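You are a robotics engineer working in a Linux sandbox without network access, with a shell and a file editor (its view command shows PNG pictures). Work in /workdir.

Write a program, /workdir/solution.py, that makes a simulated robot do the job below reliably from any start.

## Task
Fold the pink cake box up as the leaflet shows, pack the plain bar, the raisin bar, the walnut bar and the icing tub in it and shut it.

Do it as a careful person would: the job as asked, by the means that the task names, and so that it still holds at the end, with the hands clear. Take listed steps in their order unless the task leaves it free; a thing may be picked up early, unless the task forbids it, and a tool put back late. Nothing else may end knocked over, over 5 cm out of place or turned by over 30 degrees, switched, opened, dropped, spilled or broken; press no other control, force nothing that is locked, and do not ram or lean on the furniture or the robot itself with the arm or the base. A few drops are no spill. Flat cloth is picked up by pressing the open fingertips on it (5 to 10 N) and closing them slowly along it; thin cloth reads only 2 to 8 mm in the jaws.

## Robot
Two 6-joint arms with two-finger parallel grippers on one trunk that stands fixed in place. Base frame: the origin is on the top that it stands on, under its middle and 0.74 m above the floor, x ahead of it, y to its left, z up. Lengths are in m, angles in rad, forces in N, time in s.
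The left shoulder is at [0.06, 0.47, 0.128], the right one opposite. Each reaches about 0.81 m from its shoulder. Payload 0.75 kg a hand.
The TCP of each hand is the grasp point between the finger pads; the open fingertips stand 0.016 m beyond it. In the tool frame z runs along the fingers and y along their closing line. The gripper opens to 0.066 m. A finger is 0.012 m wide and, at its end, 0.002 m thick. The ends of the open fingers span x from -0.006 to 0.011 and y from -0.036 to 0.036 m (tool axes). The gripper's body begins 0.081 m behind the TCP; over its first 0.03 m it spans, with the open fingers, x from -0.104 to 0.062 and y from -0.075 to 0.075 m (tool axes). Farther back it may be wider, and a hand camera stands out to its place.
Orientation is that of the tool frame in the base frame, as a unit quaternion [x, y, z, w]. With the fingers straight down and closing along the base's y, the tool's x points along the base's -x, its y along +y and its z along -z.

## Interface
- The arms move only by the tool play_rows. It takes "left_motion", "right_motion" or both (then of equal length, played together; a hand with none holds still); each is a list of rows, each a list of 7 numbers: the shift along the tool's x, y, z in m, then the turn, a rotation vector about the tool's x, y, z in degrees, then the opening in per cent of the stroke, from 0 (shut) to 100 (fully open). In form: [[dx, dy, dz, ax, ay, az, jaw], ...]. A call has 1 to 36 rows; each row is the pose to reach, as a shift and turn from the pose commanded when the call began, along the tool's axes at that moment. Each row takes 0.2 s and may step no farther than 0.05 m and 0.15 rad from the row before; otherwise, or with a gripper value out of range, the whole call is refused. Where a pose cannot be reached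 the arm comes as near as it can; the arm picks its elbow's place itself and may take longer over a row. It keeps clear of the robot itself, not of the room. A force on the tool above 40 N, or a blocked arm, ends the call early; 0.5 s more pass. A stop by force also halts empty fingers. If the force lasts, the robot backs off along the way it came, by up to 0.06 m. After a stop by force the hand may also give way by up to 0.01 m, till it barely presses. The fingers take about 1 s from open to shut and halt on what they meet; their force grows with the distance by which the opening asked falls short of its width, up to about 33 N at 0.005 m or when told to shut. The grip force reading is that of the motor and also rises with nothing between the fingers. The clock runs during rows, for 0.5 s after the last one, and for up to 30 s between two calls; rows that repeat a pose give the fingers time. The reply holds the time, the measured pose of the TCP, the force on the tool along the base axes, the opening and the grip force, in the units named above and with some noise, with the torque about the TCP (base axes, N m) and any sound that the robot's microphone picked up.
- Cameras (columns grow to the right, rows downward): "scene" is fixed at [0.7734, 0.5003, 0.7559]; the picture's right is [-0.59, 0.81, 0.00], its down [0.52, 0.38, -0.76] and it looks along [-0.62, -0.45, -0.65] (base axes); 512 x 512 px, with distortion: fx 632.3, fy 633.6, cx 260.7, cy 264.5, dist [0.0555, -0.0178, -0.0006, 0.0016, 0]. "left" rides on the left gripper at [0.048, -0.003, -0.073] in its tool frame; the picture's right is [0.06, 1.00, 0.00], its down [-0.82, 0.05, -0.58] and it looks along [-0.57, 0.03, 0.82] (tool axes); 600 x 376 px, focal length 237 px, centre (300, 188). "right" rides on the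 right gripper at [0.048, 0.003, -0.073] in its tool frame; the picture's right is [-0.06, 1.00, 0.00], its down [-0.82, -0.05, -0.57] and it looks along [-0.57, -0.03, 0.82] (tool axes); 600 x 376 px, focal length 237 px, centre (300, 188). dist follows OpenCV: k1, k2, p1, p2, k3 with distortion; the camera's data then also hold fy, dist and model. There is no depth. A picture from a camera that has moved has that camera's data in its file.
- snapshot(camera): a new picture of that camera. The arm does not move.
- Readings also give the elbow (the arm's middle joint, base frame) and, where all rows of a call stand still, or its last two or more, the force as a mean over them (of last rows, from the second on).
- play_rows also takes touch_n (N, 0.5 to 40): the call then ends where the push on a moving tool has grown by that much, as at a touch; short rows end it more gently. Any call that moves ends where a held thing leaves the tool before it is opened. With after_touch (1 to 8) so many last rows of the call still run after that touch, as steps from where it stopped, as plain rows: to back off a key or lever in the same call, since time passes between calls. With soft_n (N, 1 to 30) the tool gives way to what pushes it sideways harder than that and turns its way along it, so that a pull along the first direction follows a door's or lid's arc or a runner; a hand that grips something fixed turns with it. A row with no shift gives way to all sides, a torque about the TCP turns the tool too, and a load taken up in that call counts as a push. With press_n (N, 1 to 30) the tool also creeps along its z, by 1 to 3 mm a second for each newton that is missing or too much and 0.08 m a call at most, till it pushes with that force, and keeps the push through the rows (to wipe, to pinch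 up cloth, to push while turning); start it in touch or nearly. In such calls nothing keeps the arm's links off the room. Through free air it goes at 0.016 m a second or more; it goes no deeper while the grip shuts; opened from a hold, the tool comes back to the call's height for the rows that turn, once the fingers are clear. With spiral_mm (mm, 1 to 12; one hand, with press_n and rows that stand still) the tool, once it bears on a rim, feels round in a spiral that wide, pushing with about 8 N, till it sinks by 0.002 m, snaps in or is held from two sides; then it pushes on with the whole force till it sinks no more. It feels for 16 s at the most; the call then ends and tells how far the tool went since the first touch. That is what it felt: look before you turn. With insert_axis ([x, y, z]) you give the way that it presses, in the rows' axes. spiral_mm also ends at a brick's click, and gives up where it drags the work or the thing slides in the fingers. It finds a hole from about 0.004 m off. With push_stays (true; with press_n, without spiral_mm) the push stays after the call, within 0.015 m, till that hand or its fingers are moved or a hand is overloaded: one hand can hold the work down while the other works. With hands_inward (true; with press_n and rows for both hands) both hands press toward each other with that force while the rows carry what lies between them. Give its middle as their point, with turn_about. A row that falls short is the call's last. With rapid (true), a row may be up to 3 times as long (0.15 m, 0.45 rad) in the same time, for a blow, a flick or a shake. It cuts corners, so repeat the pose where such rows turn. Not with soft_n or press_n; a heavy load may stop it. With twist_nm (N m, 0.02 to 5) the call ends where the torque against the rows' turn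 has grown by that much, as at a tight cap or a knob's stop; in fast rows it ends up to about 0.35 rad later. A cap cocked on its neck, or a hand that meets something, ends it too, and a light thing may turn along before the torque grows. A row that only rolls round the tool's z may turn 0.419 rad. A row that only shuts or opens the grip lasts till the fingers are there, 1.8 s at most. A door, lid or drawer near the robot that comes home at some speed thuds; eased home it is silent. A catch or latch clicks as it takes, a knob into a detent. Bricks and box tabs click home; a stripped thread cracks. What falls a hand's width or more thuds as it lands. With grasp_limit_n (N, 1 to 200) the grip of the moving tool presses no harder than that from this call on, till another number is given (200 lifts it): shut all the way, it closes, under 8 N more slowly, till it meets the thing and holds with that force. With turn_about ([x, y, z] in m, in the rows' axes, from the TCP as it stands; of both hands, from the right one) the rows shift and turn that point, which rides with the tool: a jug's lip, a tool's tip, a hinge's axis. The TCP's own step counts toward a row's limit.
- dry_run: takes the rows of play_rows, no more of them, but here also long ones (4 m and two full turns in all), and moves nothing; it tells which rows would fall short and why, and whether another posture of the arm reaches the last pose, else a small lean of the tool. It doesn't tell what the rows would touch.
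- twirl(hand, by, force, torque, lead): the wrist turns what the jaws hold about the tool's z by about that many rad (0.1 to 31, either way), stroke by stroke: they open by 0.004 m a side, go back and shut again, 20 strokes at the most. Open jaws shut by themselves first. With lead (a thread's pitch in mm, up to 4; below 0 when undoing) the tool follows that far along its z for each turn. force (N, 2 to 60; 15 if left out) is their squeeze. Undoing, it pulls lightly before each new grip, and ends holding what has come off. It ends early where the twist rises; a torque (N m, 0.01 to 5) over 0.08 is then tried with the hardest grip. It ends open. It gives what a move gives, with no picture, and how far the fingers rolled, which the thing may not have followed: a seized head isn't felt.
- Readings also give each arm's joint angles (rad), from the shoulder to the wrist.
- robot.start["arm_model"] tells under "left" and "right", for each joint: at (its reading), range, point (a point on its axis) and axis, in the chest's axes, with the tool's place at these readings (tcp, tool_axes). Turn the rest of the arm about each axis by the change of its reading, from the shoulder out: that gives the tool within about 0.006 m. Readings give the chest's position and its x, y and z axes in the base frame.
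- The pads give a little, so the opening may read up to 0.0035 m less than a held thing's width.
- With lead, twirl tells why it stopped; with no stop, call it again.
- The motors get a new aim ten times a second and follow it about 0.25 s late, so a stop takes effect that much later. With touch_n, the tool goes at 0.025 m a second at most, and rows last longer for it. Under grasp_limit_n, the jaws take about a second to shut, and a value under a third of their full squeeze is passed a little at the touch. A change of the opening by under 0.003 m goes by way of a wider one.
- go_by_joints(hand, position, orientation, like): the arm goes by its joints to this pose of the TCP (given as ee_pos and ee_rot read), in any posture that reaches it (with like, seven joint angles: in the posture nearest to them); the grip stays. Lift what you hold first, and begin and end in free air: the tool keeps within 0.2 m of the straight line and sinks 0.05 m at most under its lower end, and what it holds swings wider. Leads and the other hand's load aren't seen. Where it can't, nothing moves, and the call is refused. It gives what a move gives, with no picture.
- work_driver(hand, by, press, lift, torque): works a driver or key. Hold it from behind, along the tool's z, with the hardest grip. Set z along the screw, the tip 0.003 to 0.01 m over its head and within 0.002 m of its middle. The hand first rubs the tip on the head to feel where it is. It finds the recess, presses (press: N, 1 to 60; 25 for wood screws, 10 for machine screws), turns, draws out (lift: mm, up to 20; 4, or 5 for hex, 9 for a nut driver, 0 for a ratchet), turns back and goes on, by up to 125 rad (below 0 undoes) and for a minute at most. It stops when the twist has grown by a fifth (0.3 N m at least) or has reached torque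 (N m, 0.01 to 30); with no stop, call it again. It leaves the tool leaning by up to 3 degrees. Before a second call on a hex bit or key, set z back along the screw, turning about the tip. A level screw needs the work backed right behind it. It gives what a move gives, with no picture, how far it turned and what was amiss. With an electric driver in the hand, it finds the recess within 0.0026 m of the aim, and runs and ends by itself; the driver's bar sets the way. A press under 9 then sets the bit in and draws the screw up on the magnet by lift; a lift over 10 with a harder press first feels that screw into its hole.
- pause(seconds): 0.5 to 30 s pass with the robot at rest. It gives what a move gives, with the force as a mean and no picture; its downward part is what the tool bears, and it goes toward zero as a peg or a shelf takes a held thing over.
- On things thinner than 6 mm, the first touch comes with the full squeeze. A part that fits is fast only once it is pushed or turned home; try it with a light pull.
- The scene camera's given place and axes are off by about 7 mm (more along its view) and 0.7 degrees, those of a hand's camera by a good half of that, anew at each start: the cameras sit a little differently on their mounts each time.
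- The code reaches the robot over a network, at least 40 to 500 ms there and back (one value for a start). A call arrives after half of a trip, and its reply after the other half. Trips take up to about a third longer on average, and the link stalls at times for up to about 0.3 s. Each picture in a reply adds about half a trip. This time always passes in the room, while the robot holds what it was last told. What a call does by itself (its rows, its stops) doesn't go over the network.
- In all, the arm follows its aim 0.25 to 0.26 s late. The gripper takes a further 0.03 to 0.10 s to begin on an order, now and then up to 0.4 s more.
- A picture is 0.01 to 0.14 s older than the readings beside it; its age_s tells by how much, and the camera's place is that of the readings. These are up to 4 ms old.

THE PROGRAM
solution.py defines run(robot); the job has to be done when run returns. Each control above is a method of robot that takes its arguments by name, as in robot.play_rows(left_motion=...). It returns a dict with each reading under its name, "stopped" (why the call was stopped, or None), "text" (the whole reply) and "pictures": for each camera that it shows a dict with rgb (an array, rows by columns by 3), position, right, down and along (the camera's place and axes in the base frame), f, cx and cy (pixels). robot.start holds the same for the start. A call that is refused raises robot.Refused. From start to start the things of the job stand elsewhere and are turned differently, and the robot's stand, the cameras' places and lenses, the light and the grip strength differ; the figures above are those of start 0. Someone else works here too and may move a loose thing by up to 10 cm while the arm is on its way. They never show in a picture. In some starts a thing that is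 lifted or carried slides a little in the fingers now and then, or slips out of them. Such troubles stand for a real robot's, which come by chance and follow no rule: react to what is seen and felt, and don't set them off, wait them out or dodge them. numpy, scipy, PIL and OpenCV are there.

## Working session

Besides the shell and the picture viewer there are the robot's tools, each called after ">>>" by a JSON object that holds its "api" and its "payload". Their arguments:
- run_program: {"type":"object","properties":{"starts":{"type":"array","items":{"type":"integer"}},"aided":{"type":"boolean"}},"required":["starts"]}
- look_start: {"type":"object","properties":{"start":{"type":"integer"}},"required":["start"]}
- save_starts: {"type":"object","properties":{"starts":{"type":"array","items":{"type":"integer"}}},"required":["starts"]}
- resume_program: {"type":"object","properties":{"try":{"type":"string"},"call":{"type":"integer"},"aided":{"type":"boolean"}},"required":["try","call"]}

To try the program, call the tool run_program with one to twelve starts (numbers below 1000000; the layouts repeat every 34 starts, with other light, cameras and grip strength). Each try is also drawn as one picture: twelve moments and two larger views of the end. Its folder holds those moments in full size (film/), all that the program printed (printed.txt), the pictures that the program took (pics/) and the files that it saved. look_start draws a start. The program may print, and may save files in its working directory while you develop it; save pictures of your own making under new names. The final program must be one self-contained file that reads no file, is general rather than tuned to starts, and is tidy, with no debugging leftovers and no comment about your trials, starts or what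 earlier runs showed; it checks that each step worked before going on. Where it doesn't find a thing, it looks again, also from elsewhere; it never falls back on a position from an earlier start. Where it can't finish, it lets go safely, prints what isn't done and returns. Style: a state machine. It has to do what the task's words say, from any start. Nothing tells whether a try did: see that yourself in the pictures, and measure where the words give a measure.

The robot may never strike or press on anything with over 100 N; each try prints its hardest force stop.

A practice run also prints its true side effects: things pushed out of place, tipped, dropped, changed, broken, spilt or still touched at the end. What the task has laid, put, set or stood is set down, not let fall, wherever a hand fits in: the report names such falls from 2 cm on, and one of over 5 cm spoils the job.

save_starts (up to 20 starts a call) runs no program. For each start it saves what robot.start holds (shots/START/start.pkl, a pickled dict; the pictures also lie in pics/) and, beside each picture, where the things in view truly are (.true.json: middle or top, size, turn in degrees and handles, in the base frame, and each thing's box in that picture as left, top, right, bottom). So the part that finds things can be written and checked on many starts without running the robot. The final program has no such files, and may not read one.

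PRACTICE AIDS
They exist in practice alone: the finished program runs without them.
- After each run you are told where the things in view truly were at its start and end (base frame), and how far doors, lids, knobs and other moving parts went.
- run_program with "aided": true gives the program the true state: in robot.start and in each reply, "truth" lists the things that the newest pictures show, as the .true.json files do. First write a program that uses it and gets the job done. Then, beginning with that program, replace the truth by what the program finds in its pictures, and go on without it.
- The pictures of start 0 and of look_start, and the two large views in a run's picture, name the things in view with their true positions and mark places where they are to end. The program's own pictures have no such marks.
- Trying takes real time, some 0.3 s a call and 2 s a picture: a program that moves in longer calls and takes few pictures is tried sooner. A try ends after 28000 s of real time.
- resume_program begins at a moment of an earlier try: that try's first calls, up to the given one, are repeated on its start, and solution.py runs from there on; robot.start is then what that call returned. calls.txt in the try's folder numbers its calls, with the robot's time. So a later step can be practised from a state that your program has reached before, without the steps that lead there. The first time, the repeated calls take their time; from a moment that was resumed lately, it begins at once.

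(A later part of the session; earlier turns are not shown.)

```bash
cd /workdir; cat src/p4_moves.py src/p5_sight.py; cat dev/build.py dev/ed.py
```

```text
# ---------------------------------------------------------------- moves in the frame of the box

PARKED = vec(-0.6, -0.45, 1.75, 0, 1.7, 0)
HOLDING_FORCE = 24


def facing(side, heading, pitch, roll=0.0):
    """A tool that points from its arm's side toward the other; headings above 0 turn it toward the robot."""
    return tool(-side * (90 + heading), pitch, -side * roll)


class Moves:
    """Waypoints are (fingertips, hand, jaw). Points are given in the box frame with y toward the arm's side."""

    def __init__(self, robot):
        self.rig = Rig(robot)
        self.arms = self.rig.arms
        self.box = None

    def mirrored(self, side, vector):
        return self.box.axes @ (vec(*vector) * (1, side, 1))

    def station(self, side, point, attitude, jaw=0.0, panel="floor", angles=None, finger=None):
        """A waypoint in a panel's frame; with finger, the point is the fingertip that lies that way."""
        axes, shift = self.box.bent(angles or {}).frames()[panel]
        hand, tip = facing(side, *attitude), vec(point[0], side * point[1], point[2] - HALF_CARD * (panel == "floor"))
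        if finger is not None:
            tip -= hand[:, 1] * np.sign(hand[:, 1] @ (vec(*finger) * (1, side, 1))) * jaw / 2
        return axes @ tip + shift, axes @ hand, jaw

    def fork(self, side, first, second, way, panel="floor", angles=None):
        """A waypoint that has the two fingertips at two points of a panel's frame, pointing about that way."""
        axes, shift = self.box.bent(angles or {}).frames()[panel]
        first, second, way = (axes @ (vec(*v) * (1, side, 1)) for v in (first, second, way))
        across = side * unit(first - second)
        along = unit(way - across * (way @ across))
        hand = np.column_stack([np.cross(across, along), across, along])
        return shift + (first + second) / 2, hand, float(np.linalg.norm(first - second))

    def on_panel(self, side, panel, point, angles):
        """Where a point of the flat blank comes to lie in the box frame."""
        axes, shift = Box(0, 0, 0, self.box.angles | angles).frames()[panel]
        return (axes @ (vec(*point) * (1, side, 1)) + shift) * (1, side, 1)

    def pushing(self, side, waypoint, force):
        """The waypoint to command so that the fingertips rest at this one while they push with a force."""
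        return self.arms[side].leaning(waypoint, self.mirrored(side, force))

    def enter(self, side, waypoint, offset=(0, 0, 90), wrist=1):
        """Swing to a place beside a waypoint, and go straight in from there, slowly at the end."""
        arm, (tip, hand, jaw), offset = self.arms[side], waypoint, self.mirrored(side, offset)
        self.rig.swing(arm, arm.posture(tip + offset, hand, wrist), jaw)
        rows = arm.line([(tip + 14 * unit(offset), hand)])
        self.rig.play({arm: rows + arm.line([waypoint], 5, after=rows)})
        self.rig.settle(arm, tip, hand)

    def follow(self, side, waypoints, step=7.0, swing=5.0):
        """Go through waypoints in touch with the card."""
        self.rig.move(self.arms[side], *waypoints, step=step, swing=swing, free=False)

    def track(self, side, waypoints, lead=(0, 0, 0), limit=12):
        """Go through waypoints one by one, leading by what the card's push has held the fingertips back.

        A waypoint may end with the force that is expected there.
        """
        arm, lead = self.arms[side], vec(*lead)
        for tip, hand, jaw, *force in waypoints:
            self.follow(side, [self.pushing(side, (tip + lead, hand, jaw), force or (0, 0, 0))], 9, 6)
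            lead = np.clip(lead + 0.8 * (tip - arm.pose()[0]), -limit, limit)
        return lead

    def bear(self, side, goal, way):
        """Push on one way in small steps, till the fingertips are level with a goal or the force is great."""
        arm, way = self.arms[side], self.mirrored(side, way)
        for _ in range(5):
            wanting = (goal - arm.pose()[0]) @ way
            if wanting < 0.8 or np.linalg.norm(arm.force) > 27:
                break
            tip, hand = arm.pose(arm.aim)
            self.follow(side, [(tip + way * min(wanting + 0.5, 4), hand), (None,)])

    @contextmanager
    def straining(self):
        """A stop inside only ends the push early; the holding hand, which it has eased, presses anew."""
        try:
            yield
        except Stopped:
            if self.rig.holder:
                self.rig.pin(*self.rig.holder)

    def leave(self, side, *offsets):
        """Let a hand's push go, then draw it off by offsets, the first one slowly."""
        arm = self.arms[side]
        start, hand = arm.pose()
        tips = [start + self.mirrored(side, offset) for offset in offsets]
        rows = arm.line([(start, hand), (tips[0],)], 8)
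        self.rig.play({arm: rows + arm.line([(tip,) for tip in tips[1:]], 25, after=rows)})

    def hold(self, side, x, y, attitude):
        """Pin the card to the table with the shut fingertips."""
        self.enter(side, self.station(side, (x, y, 8), attitude), (0, 20, 100))
        self.rig.pin(self.arms[side], HOLDING_FORCE)
        self.rig.holder = self.arms[side], HOLDING_FORCE

    def release(self, side):
        """Take a pressing hand off the card."""
        self.rig.holder = None
        self.leave(side, (0, 0, 25), (0, 0, 65), (0, 20, 110))

    def both(self, postures):
        """Take both hands, open, to postures high over the table."""
        for arm in self.arms.values():
            if arm.q[4] < 0:
                self.rig.swing(arm, PARKED)
        self.rig.play({arm: arm.sweep(postures[side], STROKE) for side, arm in self.arms.items()})

    def park(self):
        self.both({side: PARKED for side in SIDES})

    def retreat(self):
        """Let go of whatever the fingers touch and draw the hands back and up, the holding hand last."""
        holder, self.rig.holder = self.rig.holder, None
        if holder:
            self.rig.pin(*holder)
        for arm in sorted(self.arms.values(), key=lambda arm: bool(holder) and arm is holder[0]):
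            tip, hand = arm.pose()
            if holder and arm is holder[0]:
                self.release(arm.side)
            elif tip[2] < 220:
                back = tip - 45 * hand[:, 2] + 5 * UP
                self.rig.move(arm, (tip, hand, min(arm.width + 14, STROKE)), (None,), (back,), step=8, grasp_limit_n=200)
                self.rig.move(arm, (back + max(160 - back[2], 40) * UP,))

    def viewpoint(self, side, target, hand, distance, slant=15):
        """The posture in which a hand's camera sees a point; at a slant of 28 it lies between the fingertips."""
        camera = target - distance * hand @ vec(-sin(slant), 0, cos(slant))
        return self.arms[side].posture(camera - hand @ camera_mount(side)[0], hand)

    def look_from(self, side, *viewpoint):
        self.rig.swing(self.arms[side], self.viewpoint(side, *viewpoint), STROKE)
        return self.rig.look(self.arms[side])

    def note(self, *words):
        pass


# ---------------------------------------------------------------- looking

SURVEY = ((0, 88, 0, 330), (0, 70, 0, 210), (20, 75, 70, 260), (10, 55, 90, 220), (35, 55, 0, 260), (-15, 50, 0, 280),
          (-10, 60, -80, 230), (0, 80, -90, 200))  # heading, pitch, roll, distance
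LOOKOUTS = ((150, 270), (260, 250), (170, 180), (240, 330), (60, 170), (260, 110))
BOARD, FLOOR = 10.0, 2.0  # heights of the board's top and the box's floor


class Looks(Moves):
    """What is known of the box, the table's edge and the things to pack, and the looks that tell it."""

    def __init__(self, robot):
        super().__init__(robot)
        self.edge = None
        self.views = []

    def find(self):
        """Find the flat blank with the scene camera or, failing that, with a hand's."""
        for side in (None, RIGHT, LEFT):
            self.park()
            view = self.look_from(side, vec(200, -60, 0), facing(side, 0, 88), 330, 28) if side else self.rig.look()
            self.box, share = search_place([view], Box(220, -80, 0), 200, 56)
            if share > 0.45:
                return
        raise Setback("the blank is not to be seen")

    def survey(self):
        """Learn the errors of both arms and of the scene camera from pictures of the flat blank."""
        sightings, fingertips, seen_from = [], {}, []
        for side in SIDES:
            arm, views = self.arms[side], []
            for heading, pitch, roll, distance in SURVEY:
                target = vec(max(self.box.place[0] - 10, 200), max(self.box.place[1], -60), 0)
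                views.append(self.look_from(side, target, facing(side, heading, pitch, roll), distance, 28))
                seen = sight(views[-1], self.box, 1.0 if sum(s[0] is arm for s in sightings) < 3 else 0.5)
                if seen:
                    sightings.append(seen)
                    self.box, _ = calibrate(self.rig, self.box, sightings, fingertips)
            rays = find_fingertips(arm, views)
            if rays is not None:
                fingertips[arm] = rays
            seen_from += views
            self.park()
        self.box, misses = calibrate(self.rig, self.box, sightings, fingertips)
        self.note("survey", misses)
        if any(sum(s[0] is arm and miss < 5 for s, miss in zip(sightings, misses)) < 5 for arm in self.arms.values()):
            raise Setback("the pictures of the blank do not agree")
        scene = self.rig.look()
        fit_box([scene], self.box, (30, 22, 16, 11, 8, 5, 4, 3, 3), camera_sd=(9, 0.014))
        self.rig.scene_pose = scene.place, scene.axes
        for view in seen_from:
            view.place, view.axes = view.arm.camera(view.q)
        self.edge = find_table_edge(seen_from)

    def watch(self):
        """Pictures of the box from both sides and from the scene camera."""
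        target = self.box.at(-50, 0, 30)
        target[0] = max(target[0], 160)
        self.both({side: self.viewpoint(side, target, facing(side, 12, 57), 350, 20) for side in SIDES})
        views = [self.rig.look(arm) for arm in self.arms.values()]
        self.park()
        self.views = views + [self.rig.look()]

    def observe(self, before, expected):
        """Look at what has come of a step; if the box is not about where it should be, search the table for it."""
        for _ in range(3):
            self.watch()
            self.box = read_box(self.views, before, expected)
            if search_place(self.views, self.box, 4, 0)[1] > 0.3:
                return
            self.box = expected = search_place(self.views, Box(200, -50, 0, expected.angles), 240, 90)[0]
        raise Failed("the box is not to be seen on the table")

    def glance(self):
        """See from the scene camera where the blank has slid to while its lid rests on a finger."""
        doubts = {"back": 6, "lid": 8, ("back ear", RIGHT): 8, ("wing", RIGHT): 8}
        box, _, support = fit_box([self.rig.look()], self.box.bent({"back": 12}), (12, 10, 8, 6, 4, 3), (5, 5, 2.5),
                                  doubts, (1e-3, 1e-6))
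        if support > 35:
            self.box = Box(*box.place, self.box.angles)

    def table_view(self):
        """The left hand's picture without what lies beyond the table."""
        view = self.rig.look(self.arms[LEFT])
        view.ignore(view.cover([np.array([(self.edge + x, y, 0) for x, y in ((0, -300), (500, -300), (500, 800), (0, 800))])]))
        return view

    def seek(self, name):
        """Look for a thing from one place after another, till it shows well."""
        views, thing = [], None
        for x, y in LOOKOUTS:
            self.rig.swing(self.arms[LEFT], self.viewpoint(LEFT, vec(x, y, 20), tool(-90, 90), 300), STROKE)
            views.append(self.table_view())
            thing = find_thing(views, name, vec(self.edge - 200, 220), 200, BOARD)
            if thing and thing.score > (0.7 if len(views) < 3 else 0.5):
                break
        if not thing:
            raise Setback(f"the {name} is not to be seen")
        return thing

    def spot(self, name, thing):
        """Look again at a thing that should lie below the left hand; gives it and how far off it is."""
        now = find_thing([self.table_view()], name, thing.place, 130, thing.place[2])
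        if not now:
            raise Setback(f"the {name} has gone from its place")
        now = now._replace(heading=thing.heading + wrap(now.heading - thing.heading, 180))
        return now, np.linalg.norm(now.place - thing.place) + 0.4 * abs(now.heading - thing.heading)

    def in_box(self, name):
        """A thing as the last pictures show it inside the box, or None."""
        for height in (FLOOR, FLOOR + 20):
            thing = find_thing(self.views, name, self.box.at(0, 0, 0), 75, height)
            if thing and (np.abs(self.box.own(thing.place)[:2]) < (52, 82)).all():
                return thing._replace(place=self.box.own(thing.place), heading=thing.heading - self.box.place[2])
        return None
"""assembles solution.py from src/"""
import glob,re,sys,ast
text=''.join(open(f).read().rstrip('\n')+'\n' for f in sorted(glob.glob('/workdir/src/p[0-9]*.py')))
text=re.sub(r'\n    def note\(self, \*words\):\n        pass\n','',text)
text=re.sub(r'(?m)^ *self\.note\(.*\n','',text)
text=re.sub(r'\n+(# -{20,})',r'\n\n\n\1',text)
ast.parse(text)
out=sys.argv[1] if len(sys.argv)>1 else '/workdir/solution.py'
open(out,'w').write(text); print(out,len(text.splitlines()),'lines; long:',sum(len(l)>120 for l in text.splitlines()))
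def sub(f,a,b):
    p=f'/workdir/src/{f}.py'; s=open(p).read(); assert s.count(a)==1,(f,a,s.count(a)); open(p,'w').write(s.replace(a,b))
def between(f,a,z,b):
    p=f'/workdir/src/{f}.py'; s=open(p).read(); assert s.count(a)==1,(f,a,s.count(a)); i=s.index(a); k=s.index(z,i+1) if z else len(s); open(p,'w').write(s[:i]+b+s[k:])
```

```bash
cd /workdir; ls runs | tail -15; for s in 1059 1066; do grep -n -i -B6 -A14 "no way" runs/050_start$s/out.txt | cut -c1-260; done; cat dev/harness.py; cat dev/lib.py | head -120
```

```text
048_start1052
048_start1053
049_start1045
050_start1054
050_start1055
050_start1056
050_start1057
050_start1058
050_start1059
050_start1061
050_start1063
050_start1064
050_start1065
050_start1066
050_start1067
165-[499]   open box[241.   3.   2.] top-=91 out-=90 back=86 front=87 out+=90 be+=90 fe+=90 top+=88 in+=91 wing+=92
166-[499]     l tip[21.2 43.2  4.7] F[0.6 1.3 0.6] w51
167-== pack the icing tub 1 t=1218 [506]  box[241.   3.   2.] in-=88 top-=91 out-=90 be-=90 back=86 front=87 wing-=91 lid=-31 out+=90 be+=90 fe+=90 top+=88 in+=91 wing+=92
168-   seen [ 0.3  1.  -0.1] tuck=9/1
169-items pla[-39.4 -39.6  12. ] y1 t0 | rai[-35.8  36.3  12. ] y6 t0 | wal[ 16.6 -40.6  12. ] y0 t0 | ici[22.5 41.2 13. ] y88 t0
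170-   in box Thing(place=array([22.2, 41.4,  2. ]), heading=np.float64(-91.62664216595675), score=0.9044674038887024)
171:Trying to crease the tuck: it found no way there; nothing moved
172-== crease the tuck 1 t=1234 [512]  box[241.   3.   2.] in-=88 top-=91 fe-=90 out-=90 be-=90 wing-=91 out+=90 top+=88 in+=91 wing+=92
173-   seen [-0.3  0.8 -0.1] 
174-[517]   gripped box[241.   3.   2.] in-=88 top-=91 fe-=90 out-=90 be-=90 back=86 wing-=91 lid=-31 tuck=3 wing+=92
175-[518]   half box[242.   3.   1.] in-=88 top-=91 fe-=90 out-=90 be-=90 back=86 wing-=91 lid=15 tuck=11 wing+=92
176-[526]   rolled box[251.   1.   0.] top-=91 back=86 wing-=91 lid=35 out+=90 be+=90 tuck=98 top+=88 in+=91 wing+=92
177-[526]     r tip[ 35.3 -70.  134.4] F[2.  0.5 1.6] w1
178-[526]     l tip[-62.5  39.7  26.5] F[-1.1 -2.  -1.6] w0
179-== crease the tuck 2 t=1308 [537]  box[255.   3.  -1.] in-=88 top-=91 fe-=90 out-=90 be-=90 back=86 wing-=91 lid=6 out+=90 be+=90 fe+=90 tuck=56 top+=88 in+=91 wing+=92
180-   seen [-1.3  0.3 -0.1] 
181-[550]   lowered box[261.   2.  -4.] back=86 front=87 wing-=91 lid=48 out+=90 fe+=90 tuck=56 top+=88 in+=91 wing+=92
182-[550]     r tip[ 32.3  32.4 136.4] F[-1.9 -3.9 -0.1] w53
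183-[550]     l tip[-69.   36.5  25.8] F[-0.3  0.4  0.6] w0
184-[557]   entering box[260.   1.  -4.] back=86 front=87 wing-=91 lid=61 out+=90 fe+=90 tuck=121 top+=88 in+=91 wing+=92
185-[557]     r tip[32.5 33.  95.9] F[-3.4 -3.4  0.5] w39
152-[506]   open box[229.  -1.  -3.] top-=91 out-=90 front=88 back=86 fe+=90 out+=90 top+=89 be+=90 in+=90 wing+=94
153-[506]     l tip[22.2 43.1  5.5] F[-0.4  1.8 -0.7] w51
154-== pack the icing tub 1 t=1152 [513]  box[229.  -1.  -3.] fe-=90 in-=89 top-=91 out-=90 front=88 be-=90 back=86 fe+=90 out+=90 top+=89 be+=90 lid=-31 wing-=88 in+=90 wing+=94
155-   seen [-0.6  0.8  0.3] 
156-items pla[-39.8 -43.1  12. ] y0 t0 | rai[-40.1  40.   12. ] y0 t0 | wal[ 14.  -37.3  12. ] y0 t0 | ici[20.8 42.1 13. ] y-84 t0
157-   in box Thing(place=array([21., 43.,  2.]), heading=np.float64(-87.29301965308517), score=0.9085885286331177)
158:Trying to crease the tuck: it found no way there; nothing moved
159-== crease the tuck 1 t=1167 [519]  box[229.  -1.  -3.] fe-=90 in-=89 top-=91 out-=90 be-=90 out+=90 top+=89 be+=90 wing-=88 wing+=94
160-   seen [-0.6  1.1  0.3] 
161-[525]   gripped box[229.  -1.  -3.] fe-=90 in-=89 top-=91 out-=90 be-=90 back=86 lid=-31 wing-=88 wing+=94 tuck=-2
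162-[526]   half box[229.   0.  -3.] fe-=90 in-=89 top-=91 out-=90 be-=90 back=86 lid=15 wing-=88 wing+=94 tuck=10
163-[535]   rolled box[235.  -1.  -4.] top-=91 back=86 out+=90 top+=89 be+=90 lid=38 wing-=88 in+=90 wing+=94 tuck=97
164-[535]     r tip[ 32.5 -68.3 133.1] F[2.9 0.7 2.3] w1
165-[535]     l tip[-64.   40.3  25. ] F[-1.4 -3.1 -1.8] w0
166-== crease the tuck 2 t=1240 [546]  box[237.   1.  -4.] fe-=90 in-=89 top-=91 out-=90 be-=90 back=86 fe+=90 out+=90 top+=89 be+=90 lid=6 wing-=88 in+=90 wing+=94 tuck=55
167-   seen [-1.1  0.5  0. ] 
168-[553]   gripped box[237.   0.  -4.] fe-=90 in-=89 top-=91 out-=90 front=88 back=86 lid=5 wing-=88 wing+=94 tuck=53
169-[554]   half box[237.  -1.  -4.] fe-=90 in-=89 top-=91 out-=90 front=88 back=86 lid=14 wing-=88 wing+=94 tuck=53
170-[565]   rolled box[235.  -2.  -9.] tilt2 z3 fe-=90 top-=91 back=87 out+=90 top+=89 lid=29 wing-=88 in+=90 wing+=94 tuck=98
171-[565]     r tip[ 15.  -71.3 144.4] F[4.5 0.1 0. ] w2
172-[565]     l tip[-67.4  38.7  24.3] F[-3.3 -2.6 -0.7] w0
import sys,os
sys.path.insert(0,'/workdir/dev')
from lib import *
def run(robot):
    whole(robot,talk=True,budget=1900)
"""development: loads src/p*.py into one namespace"""
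import glob,pickle,json,sys,os,time
for _f in sorted(glob.glob('/workdir/src/p[0-9]*.py')): exec(compile(open(_f).read(),_f,'exec'))
np.set_printoptions(precision=1,suppress=True,linewidth=170)
def overlay(view,box,name=None,col=(255,255,0)):
    im=cv2.resize(np.ascontiguousarray(view.rgb[...,::-1]),None,fx=2,fy=2,interpolation=cv2.INTER_CUBIC)
    for P in box.outlines().values():
        for a,b in zip(P,np.roll(P,-1,0)):
            Q=a+(b-a)*np.linspace(0,1,12)[:,None]; Q=Q[(Q-view.place)@view.axes[:,2]>15]
            if len(Q)>1: cv2.polylines(im,[np.round((view.project(Q)*2+.5)*8).astype(np.int32)],False,col,1,cv2.LINE_AA,3)
    if name: cv2.imwrite(name,im)
    return im
TN={'front wall':'front','back wall':'back','lid':'lid','tuck flap':'tuck'}
for _n,_s in(('left',-1),('right',1)):
    for _a,_b in(('front ear','front ear'),('back ear','back ear'),('lid wing','wing'),('outer wall','outer'),('wall top','top'),('inner wall','inner')): TN[f'{_n} {_a}']=(_b,_s)
def sn(k): return k if isinstance(k,str) else {'front ear':'fe','back ear':'be','outer':'out','inner':'in'}.get(k[0],k[0])+'+-'[k[1]<0]
class Spy:
    """counts calls, keeps truth, saves the job's state for resuming"""
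    def __init__(s,robot,resume=None):
        s.r=robot; s.start=robot.start; s.Refused=robot.Refused; s.n=0; s.T={}; s.states={}; s.log=[]; s.resume=resume; s.job=None; s.keep(robot.start)
    only=None
    def keep(s,r):
        for t in r.get('truth') or []: s.T[t['name'].replace('pink cake box ','')]=dict(t,n=s.n)
    def __getattr__(s,name):
        def call(**kw):
            s.n+=1; r=getattr(s.r,name)(**kw); s.keep(r)
            if r.get('stopped'): print(f'  STOP[{s.n}]',r['stopped'][:110])
            for k in r:
                if 'out of reach' in k: print(f'  SHORT[{s.n}]',k[:5],str(r[k])[:120])
                if 'sound' in k or 'heard' in k: print(f'  SOUND[{s.n}]',k,r[k])
            if name=='snapshot':
                c=kw['camera']; cv2.imwrite(f'{s.n:03d}_{c}.png',r['pictures'][c]['rgb'][...,::-1])
            s.log.append((s.n,name,{k:v for k,v in r.items() if k not in('pictures','truth','text')},{c:{k:v for k,v in p.items() if k!='rgb'} for c,p in r.get('pictures',{}).items()},s.truebox() if s.T else None,{a.side:a.errors.copy() for a in s.job.arms.values()} if s.job else None,{k:dict(t) for k,t in s.T.items()} if name=='snapshot' else None,(s.job.box.place.copy(),dict(s.job.box.angles),s.job.state,s.job.edge) if s.job and s.job.box and name=='snapshot' else None))
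            return r
        return call
    def attach(s,job):
        s.job=job
        if s.resume:
            st=pickle.load(open(f'/workdir/runs/{s.resume[0]}/state{s.resume[1]}.pkl','rb')); s.n=s.resume[1]
            s.T={**st['T'],**{k:dict(v,n=s.n) for k,v in s.T.items()}}
            for side,d in st['arms'].items(): job.arms[side].__dict__.update(d)
            for k,v in st['job'].items(): setattr(job,k,v)
            job.box=Box(*st['box'][0],st['box'][1]); job.rig.scene_pose=st['scene']; job.packed={k:Thing(*t) for k,t in st.get('packed',{}).items()}
        return job
    def mark(s,tag='',quiet=False):
        j=s.job
        pickle.dump(dict(T=s.T,arms={k:dict(a.__dict__) for k,a in j.arms.items()},box=(j.box.place,j.box.angles),scene=j.rig.scene_pose,packed={k:tuple(t) for k,t in j.packed.items()},
            job={k:v for k,v in j.__dict__.items() if k not in('rig','arms','box','views','troubles','pics','marks','states','talk','packed','budget') and not callable(v)}),open(f'state{s.n}.pkl','wb'))
        pickle.dump(s.log,open('log.pkl','wb')); quiet or print(f'MARK {s.n} {tag}')
    def truebox(s):
        b=s.T['pink cake box']; return vec(b['centre'][0]*1000,b['centre'][1]*1000,wrap(b['yaw']-90,180)),{TN[k]:t['now'] for k,t in s.T.items() if k in TN},b['tilt'],b['centre'][2]*1000
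    def tr(s,tag='',every=False):
        p,A,tilt,z=s.truebox()
        print(f'[{s.n}] {tag} box{p}'+(f' tilt{tilt} z{z:.0f}' if tilt or z>1.5 else ''),' '.join(f"{sn(TN[k])}={t['now']:.0f}" for k,t in s.T.items() if k in TN and (t['n']==s.n or every and t['n']>=s.n-5) and abs(t['now'])>1.5 and (not s.only or sn(TN[k]).rstrip('+-') in s.only)))
    def st(s,arm,tag=''):
        b=s.job.box; p=b.axes.T@(arm.pose()[0]-b.at(0,0,0)); print(f'[{s.n}] {tag} {arm.name[0]} tip{p} F{b.axes.T@arm.force} w{arm.width:.0f}')
    def sync(s):
        p,A,_,_=s.truebox(); s.job.box=Box(*p,A); return s.job.box
class DevJob(Job):
    """vision drives; the truth is only logged"""
    off=np.zeros(3)
    def note(s,tag,*more):
        d=s.rig.robot
        if more and more[0] is None:
            print('==',tag,s.attempts[tag],f"t={s.rig.reply['clock']:.0f}",end=' ')
            if d.T:
                d.tr('',True); p,A,_,_=d.truebox(); fresh={TN[k] for k,t in d.T.items() if k in TN and t['n']>=d.n-5}
                print('   seen',s.box.place-s.off-p,' '.join(f'{sn(k)}={s.box.angles[k]:.0f}/{A[k]:.0f}' for k in fresh if abs(s.box.angles[k]-A[k])>5))
                if 'pack' in tag: items(d)
            else: print(f'[{d.n}]',s.box.place,' '.join(f'{sn(k)}={a:.0f}' for k,a in s.box.angles.items() if abs(a)>3))
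            d.mark('',True)
            if s.rig.reply['clock']>s.budget: raise Failed('dev budget')
            return
        more=[m for m in more if not isinstance(m,dict)]
        if more: print(tag,*more); return
        if s.pics: s.rig.look()
        if d.T and (s.pics or s.talk): d.tr('  '+tag)
        for a in s.arms.values():
            if s.talk and a.pose()[0][2]<170 and np.abs(a.q-s.seen.get(a.side,0)).max()>.006: d.st(a,'   '+tag*(not d.T))
            s.seen[a.side]=a.q
        if s.marks: d.mark('',True)
    pics=marks=talk=False; budget=1650; seen={}
    def survey(s):
        Job.survey(s); d=s.rig.robot
        if d.T: s.off=s.box.place-d.truebox()[0]; print('gauge',s.off,'edge',s.edge)
        d.mark('surveyed')
    def glance(s):
        Job.glance(s); d=s.rig.robot
        if d.T: print('   glance',s.box.place-s.off-d.truebox()[0])
    def told(s,tag,name,t):
        d=s.rig.robot; print(f'   [{d.n}] {tag}',t.place,f'h{t.heading:.0f} s{t.score:.2f}',('err',t.place-s.off*(1,1,0)-item(d,name)[0]) if name in d.T else '')
    def seek(s,name): t=Job.seek(s,name); s.told('seek',name,t); return t
    def spot(s,name,thing): t,off=Job.spot(s,name,thing); s.told('spot',name,t); return t,off
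    def in_box(s,name): t=Job.in_box(s,name); print('   in box',t); return t
def begin(robot,resume=None):
    d=Spy(robot,resume); j=d.attach(DevJob(d)); return d,j,j.rig,j.arms[LEFT],j.arms[RIGHT]
def item(d,name):
    t=d.T[name]; return vec(t['centre'][0]*1000,t['centre'][1]*1000,t['foot_top_z'][0]*1000),(-90 if 'tub' in name else wrap(t['yaw']+90,180)-90)
def items(d):
    b=Box(*d.truebox()[0])
    print('items',' | '.join(f"{n[:3]}{b.axes.T@(1000*vec(*d.T[n]['centre'])-b.at(0,0,0))} y{wrap(d.T[n]['yaw']-90-b.place[2],180):.0f} t{d.T[n]['tilt']}" for n in SLOTS if n in d.T and d.T[n]['n']>=d.n-5))
def whole(robot,resume=None,cls=None,**opts):
    """runs the machine; prints go to out.txt, only a digest to the reply"""
    import traceback,contextlib
    with open('out.txt','w',buffering=1) as f, contextlib.redirect_stdout(f):
        d=Spy(robot,resume); j=d.attach((cls or DevJob)(d)); j.__dict__.update(opts); t0=time.time()
        try:
            if resume: j.observe(j.box,j.box)
            j.run(); end='END'
        except Exception as e: end='FAILED '+repr(e); traceback.print_exc(file=f)
        j.box and d.mark('end')
    print(end,j.state,{k:v for k,v in j.attempts.items() if v>1},f"t={j.rig.reply['clock']:.0f} real {time.time()-t0:.0f}s")
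```

```bash
cd /workdir; cat src/p0_math.py src/p1_blank.py
```

```text
"""Fold the pink cake box, pack it and shut it.

Lengths are in mm, hinge and tool angles in degrees, joint angles in rad. A side is +1 (left) or -1 (right).
The box frame lies in the middle of the box's floor, x toward the front wall, y toward the left wall.
"""
import re
from collections import Counter, namedtuple
from contextlib import contextmanager, suppress

import cv2
import numpy as np
from scipy import ndimage
from scipy.optimize import least_squares
from scipy.spatial.transform import Rotation

LEFT, RIGHT = 1, -1
SIDES = (RIGHT, LEFT)
UP = np.array([0.0, 0.0, 1.0])


class Setback(Exception):
    """An attempt went wrong; it may be made again."""


class Stopped(Setback):
    """The robot ended a move early."""


class Failed(Exception):
    """A step cannot be finished."""


# ---------------------------------------------------------------- geometry

def vec(*values):
    return np.array(values, float)


def unit(v):
    return v / (np.linalg.norm(v, axis=-1, keepdims=True) + 1e-12)


def turn(rotvec):
    return cv2.Rodrigues(np.asarray(rotvec, float))[0]


def turn_of(matrix):
    return Rotation.from_matrix(matrix).as_rotvec()


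def rx(a):
    c, s = np.cos(a), np.sin(a)
    return np.array([[1, 0, 0], [0, c, -s], [0, s, c]])


def ry(a):
    c, s = np.cos(a), np.sin(a)
    return np.array([[c, 0, s], [0, 1, 0], [-s, 0, c]])


def rz(a):
    c, s = np.cos(a), np.sin(a)
    return np.array([[c, -s, 0], [s, c, 0], [0, 0, 1]])


def sin(degrees):
    return np.sin(np.radians(degrees))


def cos(degrees):
    return np.cos(np.radians(degrees))


def ramp(x, xs, ys):
    return float(np.interp(x, xs, ys))


def wrap(angle, period=360.0):
    return (angle + period / 2) % period - period / 2


# ---------------------------------------------------------------- the arms' kinematics

TOOL_AXES = np.array([[0, 0, 1.0], [0, 1, 0], [-1, 0, 0]])
UPPER_ARM, ELBOW_OFFSET, FOREARM, HAND, FINGERTIP = 300.0, 60.0, 300.0, 199.7, 16.0
JOINT_RANGE = np.array([[-3.05, 3.05], [-1.81, 1.22], [0.04, 3.1], [-3.05, 3.05], [-1.83, 2.19], [-3.05, 3.05]])
STROKE = 66.0
JAW_STEP = 4.8  # a smaller change of the opening may go by way of a wider one


def tool(heading, pitch, roll=0.0):
    """The fingers point along a heading, pitch below level; with no roll the jaws close level, camera beneath."""
    return rz(np.radians(heading)) @ ry(np.radians(pitch)) @ TOOL_AXES @ rz(np.radians(roll))


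def chain(side, q):
    """Axes and places of the six joints, and the pose of the fingertips."""
    shoulder = vec(60, 470 * side, 128)
    waist = rz(-side * q[0])
    elbow = shoulder + waist @ ry(q[1]) @ vec(ELBOW_OFFSET, 0, UPPER_ARM)
    forearm = waist @ ry(q[1] + q[2] - np.pi / 2) @ rx(-side * q[3])
    wrist = elbow + forearm[:, 0] * FOREARM
    hand = forearm @ ry(q[4]) @ rx(-side * q[5]) @ TOOL_AXES
    axes = np.array([-side * UP, waist[:, 1], waist[:, 1], -side * forearm[:, 0], forearm[:, 1], -side * hand[:, 2]])
    places = np.array([shoulder, shoulder, elbow, wrist, wrist, wrist])
    return axes, places, wrist + hand[:, 2] * (HAND + FINGERTIP), hand


def forward(side, q):
    return chain(side, q)[2:]


def inverse(side, tip, hand, near):
    """The joint angles nearest to near that put the fingertips at a pose."""
    wrist = tip - hand[:, 2] * (HAND + FINGERTIP) - vec(60, 470 * side, 128)
    upper, bend = np.hypot(UPPER_ARM, ELBOW_OFFSET), np.arctan2(ELBOW_OFFSET, UPPER_ARM)
    reach = np.linalg.norm(wrist)
    if reach > upper + FOREARM - 0.5:
        raise Setback("a pose is out of reach")
    heading = np.arctan2(wrist[1], wrist[0])
    lift = np.arccos((upper ** 2 + reach ** 2 - FOREARM ** 2) / (2 * upper * reach))
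    q1 = np.arctan2(np.hypot(*wrist[:2]), wrist[2]) - lift - bend
    q2 = np.pi + bend - np.arccos((upper ** 2 + FOREARM ** 2 - reach ** 2) / (2 * upper * FOREARM))
    m = (rz(heading) @ ry(q1 + q2 - np.pi / 2)).T @ hand @ TOOL_AXES.T
    options = [vec(-side * heading, q1, q2, -side * np.arctan2(g * m[1, 0], -g * m[2, 0]),
                   g * np.arccos(np.clip(m[0, 0], -1, 1)), -side * np.arctan2(g * m[0, 1], g * m[0, 2]))
               for g in (1, -1)]
    return min(options, key=lambda q: np.abs(wrap(q - near, 2 * np.pi))[3:] @ vec(1, 1, 0.3))


# ---------------------------------------------------------------- the blank

def blank_panels():
    """Each panel's parent, a point on its crease, the crease's axis and its outline, on the flat blank."""
    def across(*half):
        return list(half) + [(x, -y) for x, y in reversed(half)]

    panels = {
        "floor": (None, None, None, across((-61, 96), (61, 96))),
        "front": ("floor", (61, 0), (0, -1), across((61, 93.5), (117, 93.5), (117, 10), (110, 7), (107, 0.1))),
        "back": ("floor", (-61, 0), (0, 1), across((-118, 93.5), (-61, 93.5))),
        "lid": ("back", (-118, 0), (0, 1), across((-238, 88), (-118, 88))),
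        "tuck": ("lid", (-238, 0), (0, 1), across((-289, 70), (-285, 79.5), (-276, 83.5), (-238, 83.5))),
    }
    ear = [(63, 93.5), (115.5, 93.5), (113.5, 125), (100.5, 150), (66, 150), (63, 147)]
    wing = [(-119.5, 88), (-124.5, 101), (-137.5, 115), (-155, 127.5), (-171, 136), (-215, 136), (-231.5, 88)]
    for s in SIDES:
        for kind, parent, crease, outline in (
                ("front ear", "front", 93.5, ear),
                ("back ear", "back", 93.5, [(-x, y) for x, y in ear]),
                ("wing", "lid", 88, wing),
                ("outer", "floor", 96, [(-61, 96), (61, 96), (61, 153), (-61, 153)]),
                ("top", ("outer", s), 153, [(-59, 153), (59, 153), (59, 157.7), (-59, 157.7)]),
                ("inner", ("top", s), 157.7, [(-57.5, 157.7), (57.5, 157.7), (55.5, 213), (-55.5, 213)])):
            panels[kind, s] = (parent, (0, s * crease), (s, 0), [(x, s * y) for x, y in outline])
    return panels


def carried(hinge):
    """The panels that a crease moves."""
    return [hinge] + [panel for name in HINGES if PANELS[name][0] == hinge for panel in carried(name)]


def rolled_angles(side):
    return {(kind, side): 90.0 for kind in ("outer", "top", "inner", "front ear", "back ear")}


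PANELS = blank_panels()
HINGES = [name for name in PANELS if name != "floor"]
CARRIED = {name: carried(name) for name in HINGES}
NUMBERS = {name: number for number, name in enumerate(PANELS, 1)}
AT_REST = {"front": (-8, 96), "back": (-4, 96), "lid": (-65, 105), "tuck": (-6, 115), "outer": (-4, 96),
           "top": (-4, 100), "inner": (-4, 120), "wing": (-90, 110), "front ear": (-50, 104), "back ear": (-50, 104)}
LIMITS = {name: AT_REST[name if isinstance(name, str) else name[0]] for name in HINGES}
HALF_CARD = 1.0


def rim_samples(outline, spacing=4.0):
    """Points along an outline, the outline's direction there, and points just inside it."""
    corners = np.array([(x, y, 0.0) for x, y in outline])
    points, ways = [], []
    for a, b in zip(corners, np.roll(corners, -1, 0)):
        count = int(np.linalg.norm(b - a) / spacing)
        points += [a + (b - a) * (k + 0.5) / count for k in range(count)]
        ways += [unit(b - a)] * count
    points = np.array(points)
    return points, np.array(ways), points + 4 * unit(corners.mean(0) - points)


RIMS = {name: rim_samples(panel[3]) for name, panel in PANELS.items()}


class Box:
    """Where the box lies and how far each crease is bent."""

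    def __init__(self, x, y, yaw, angles=None):
        self.place = vec(x, y, yaw)
        self.angles = {name: 0.0 for name in HINGES} | (angles or {})

    def bent(self, angles):
        return Box(*self.place, self.angles | angles)

    def rolled(self, side):
        """A side wall that is not rolled in springs half way back."""
        return self.angles["outer", side] > 72

    @property
    def axes(self):
        return rz(np.radians(self.place[2]))

    def at(self, *point):
        return self.axes @ vec(*point) + vec(*self.place[:2], 0)

    def own(self, point):
        """A point of the base frame in the box frame."""
        return (point - self.at(0, 0, 0)) @ self.axes

    def frames(self):
        """For each panel, the turn and shift that take its place on the flat blank into the base frame."""
        frames = {"floor": (self.axes, self.at(0, 0, HALF_CARD))}
        for name in HINGES:
            parent, crease, axis, _ = PANELS[name]
            axes, shift = frames[parent]
            bend, crease = turn(vec(*axis, 0) * np.radians(self.angles[name])), vec(*crease, 0)
            frames[name] = (axes @ bend, shift + axes @ (crease - bend @ crease))
        return frames

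    def outlines(self):
        return {name: np.array([(x, y, 0.0) for x, y in PANELS[name][3]]) @ axes.T + shift
                for name, (axes, shift) in self.frames().items()}
```

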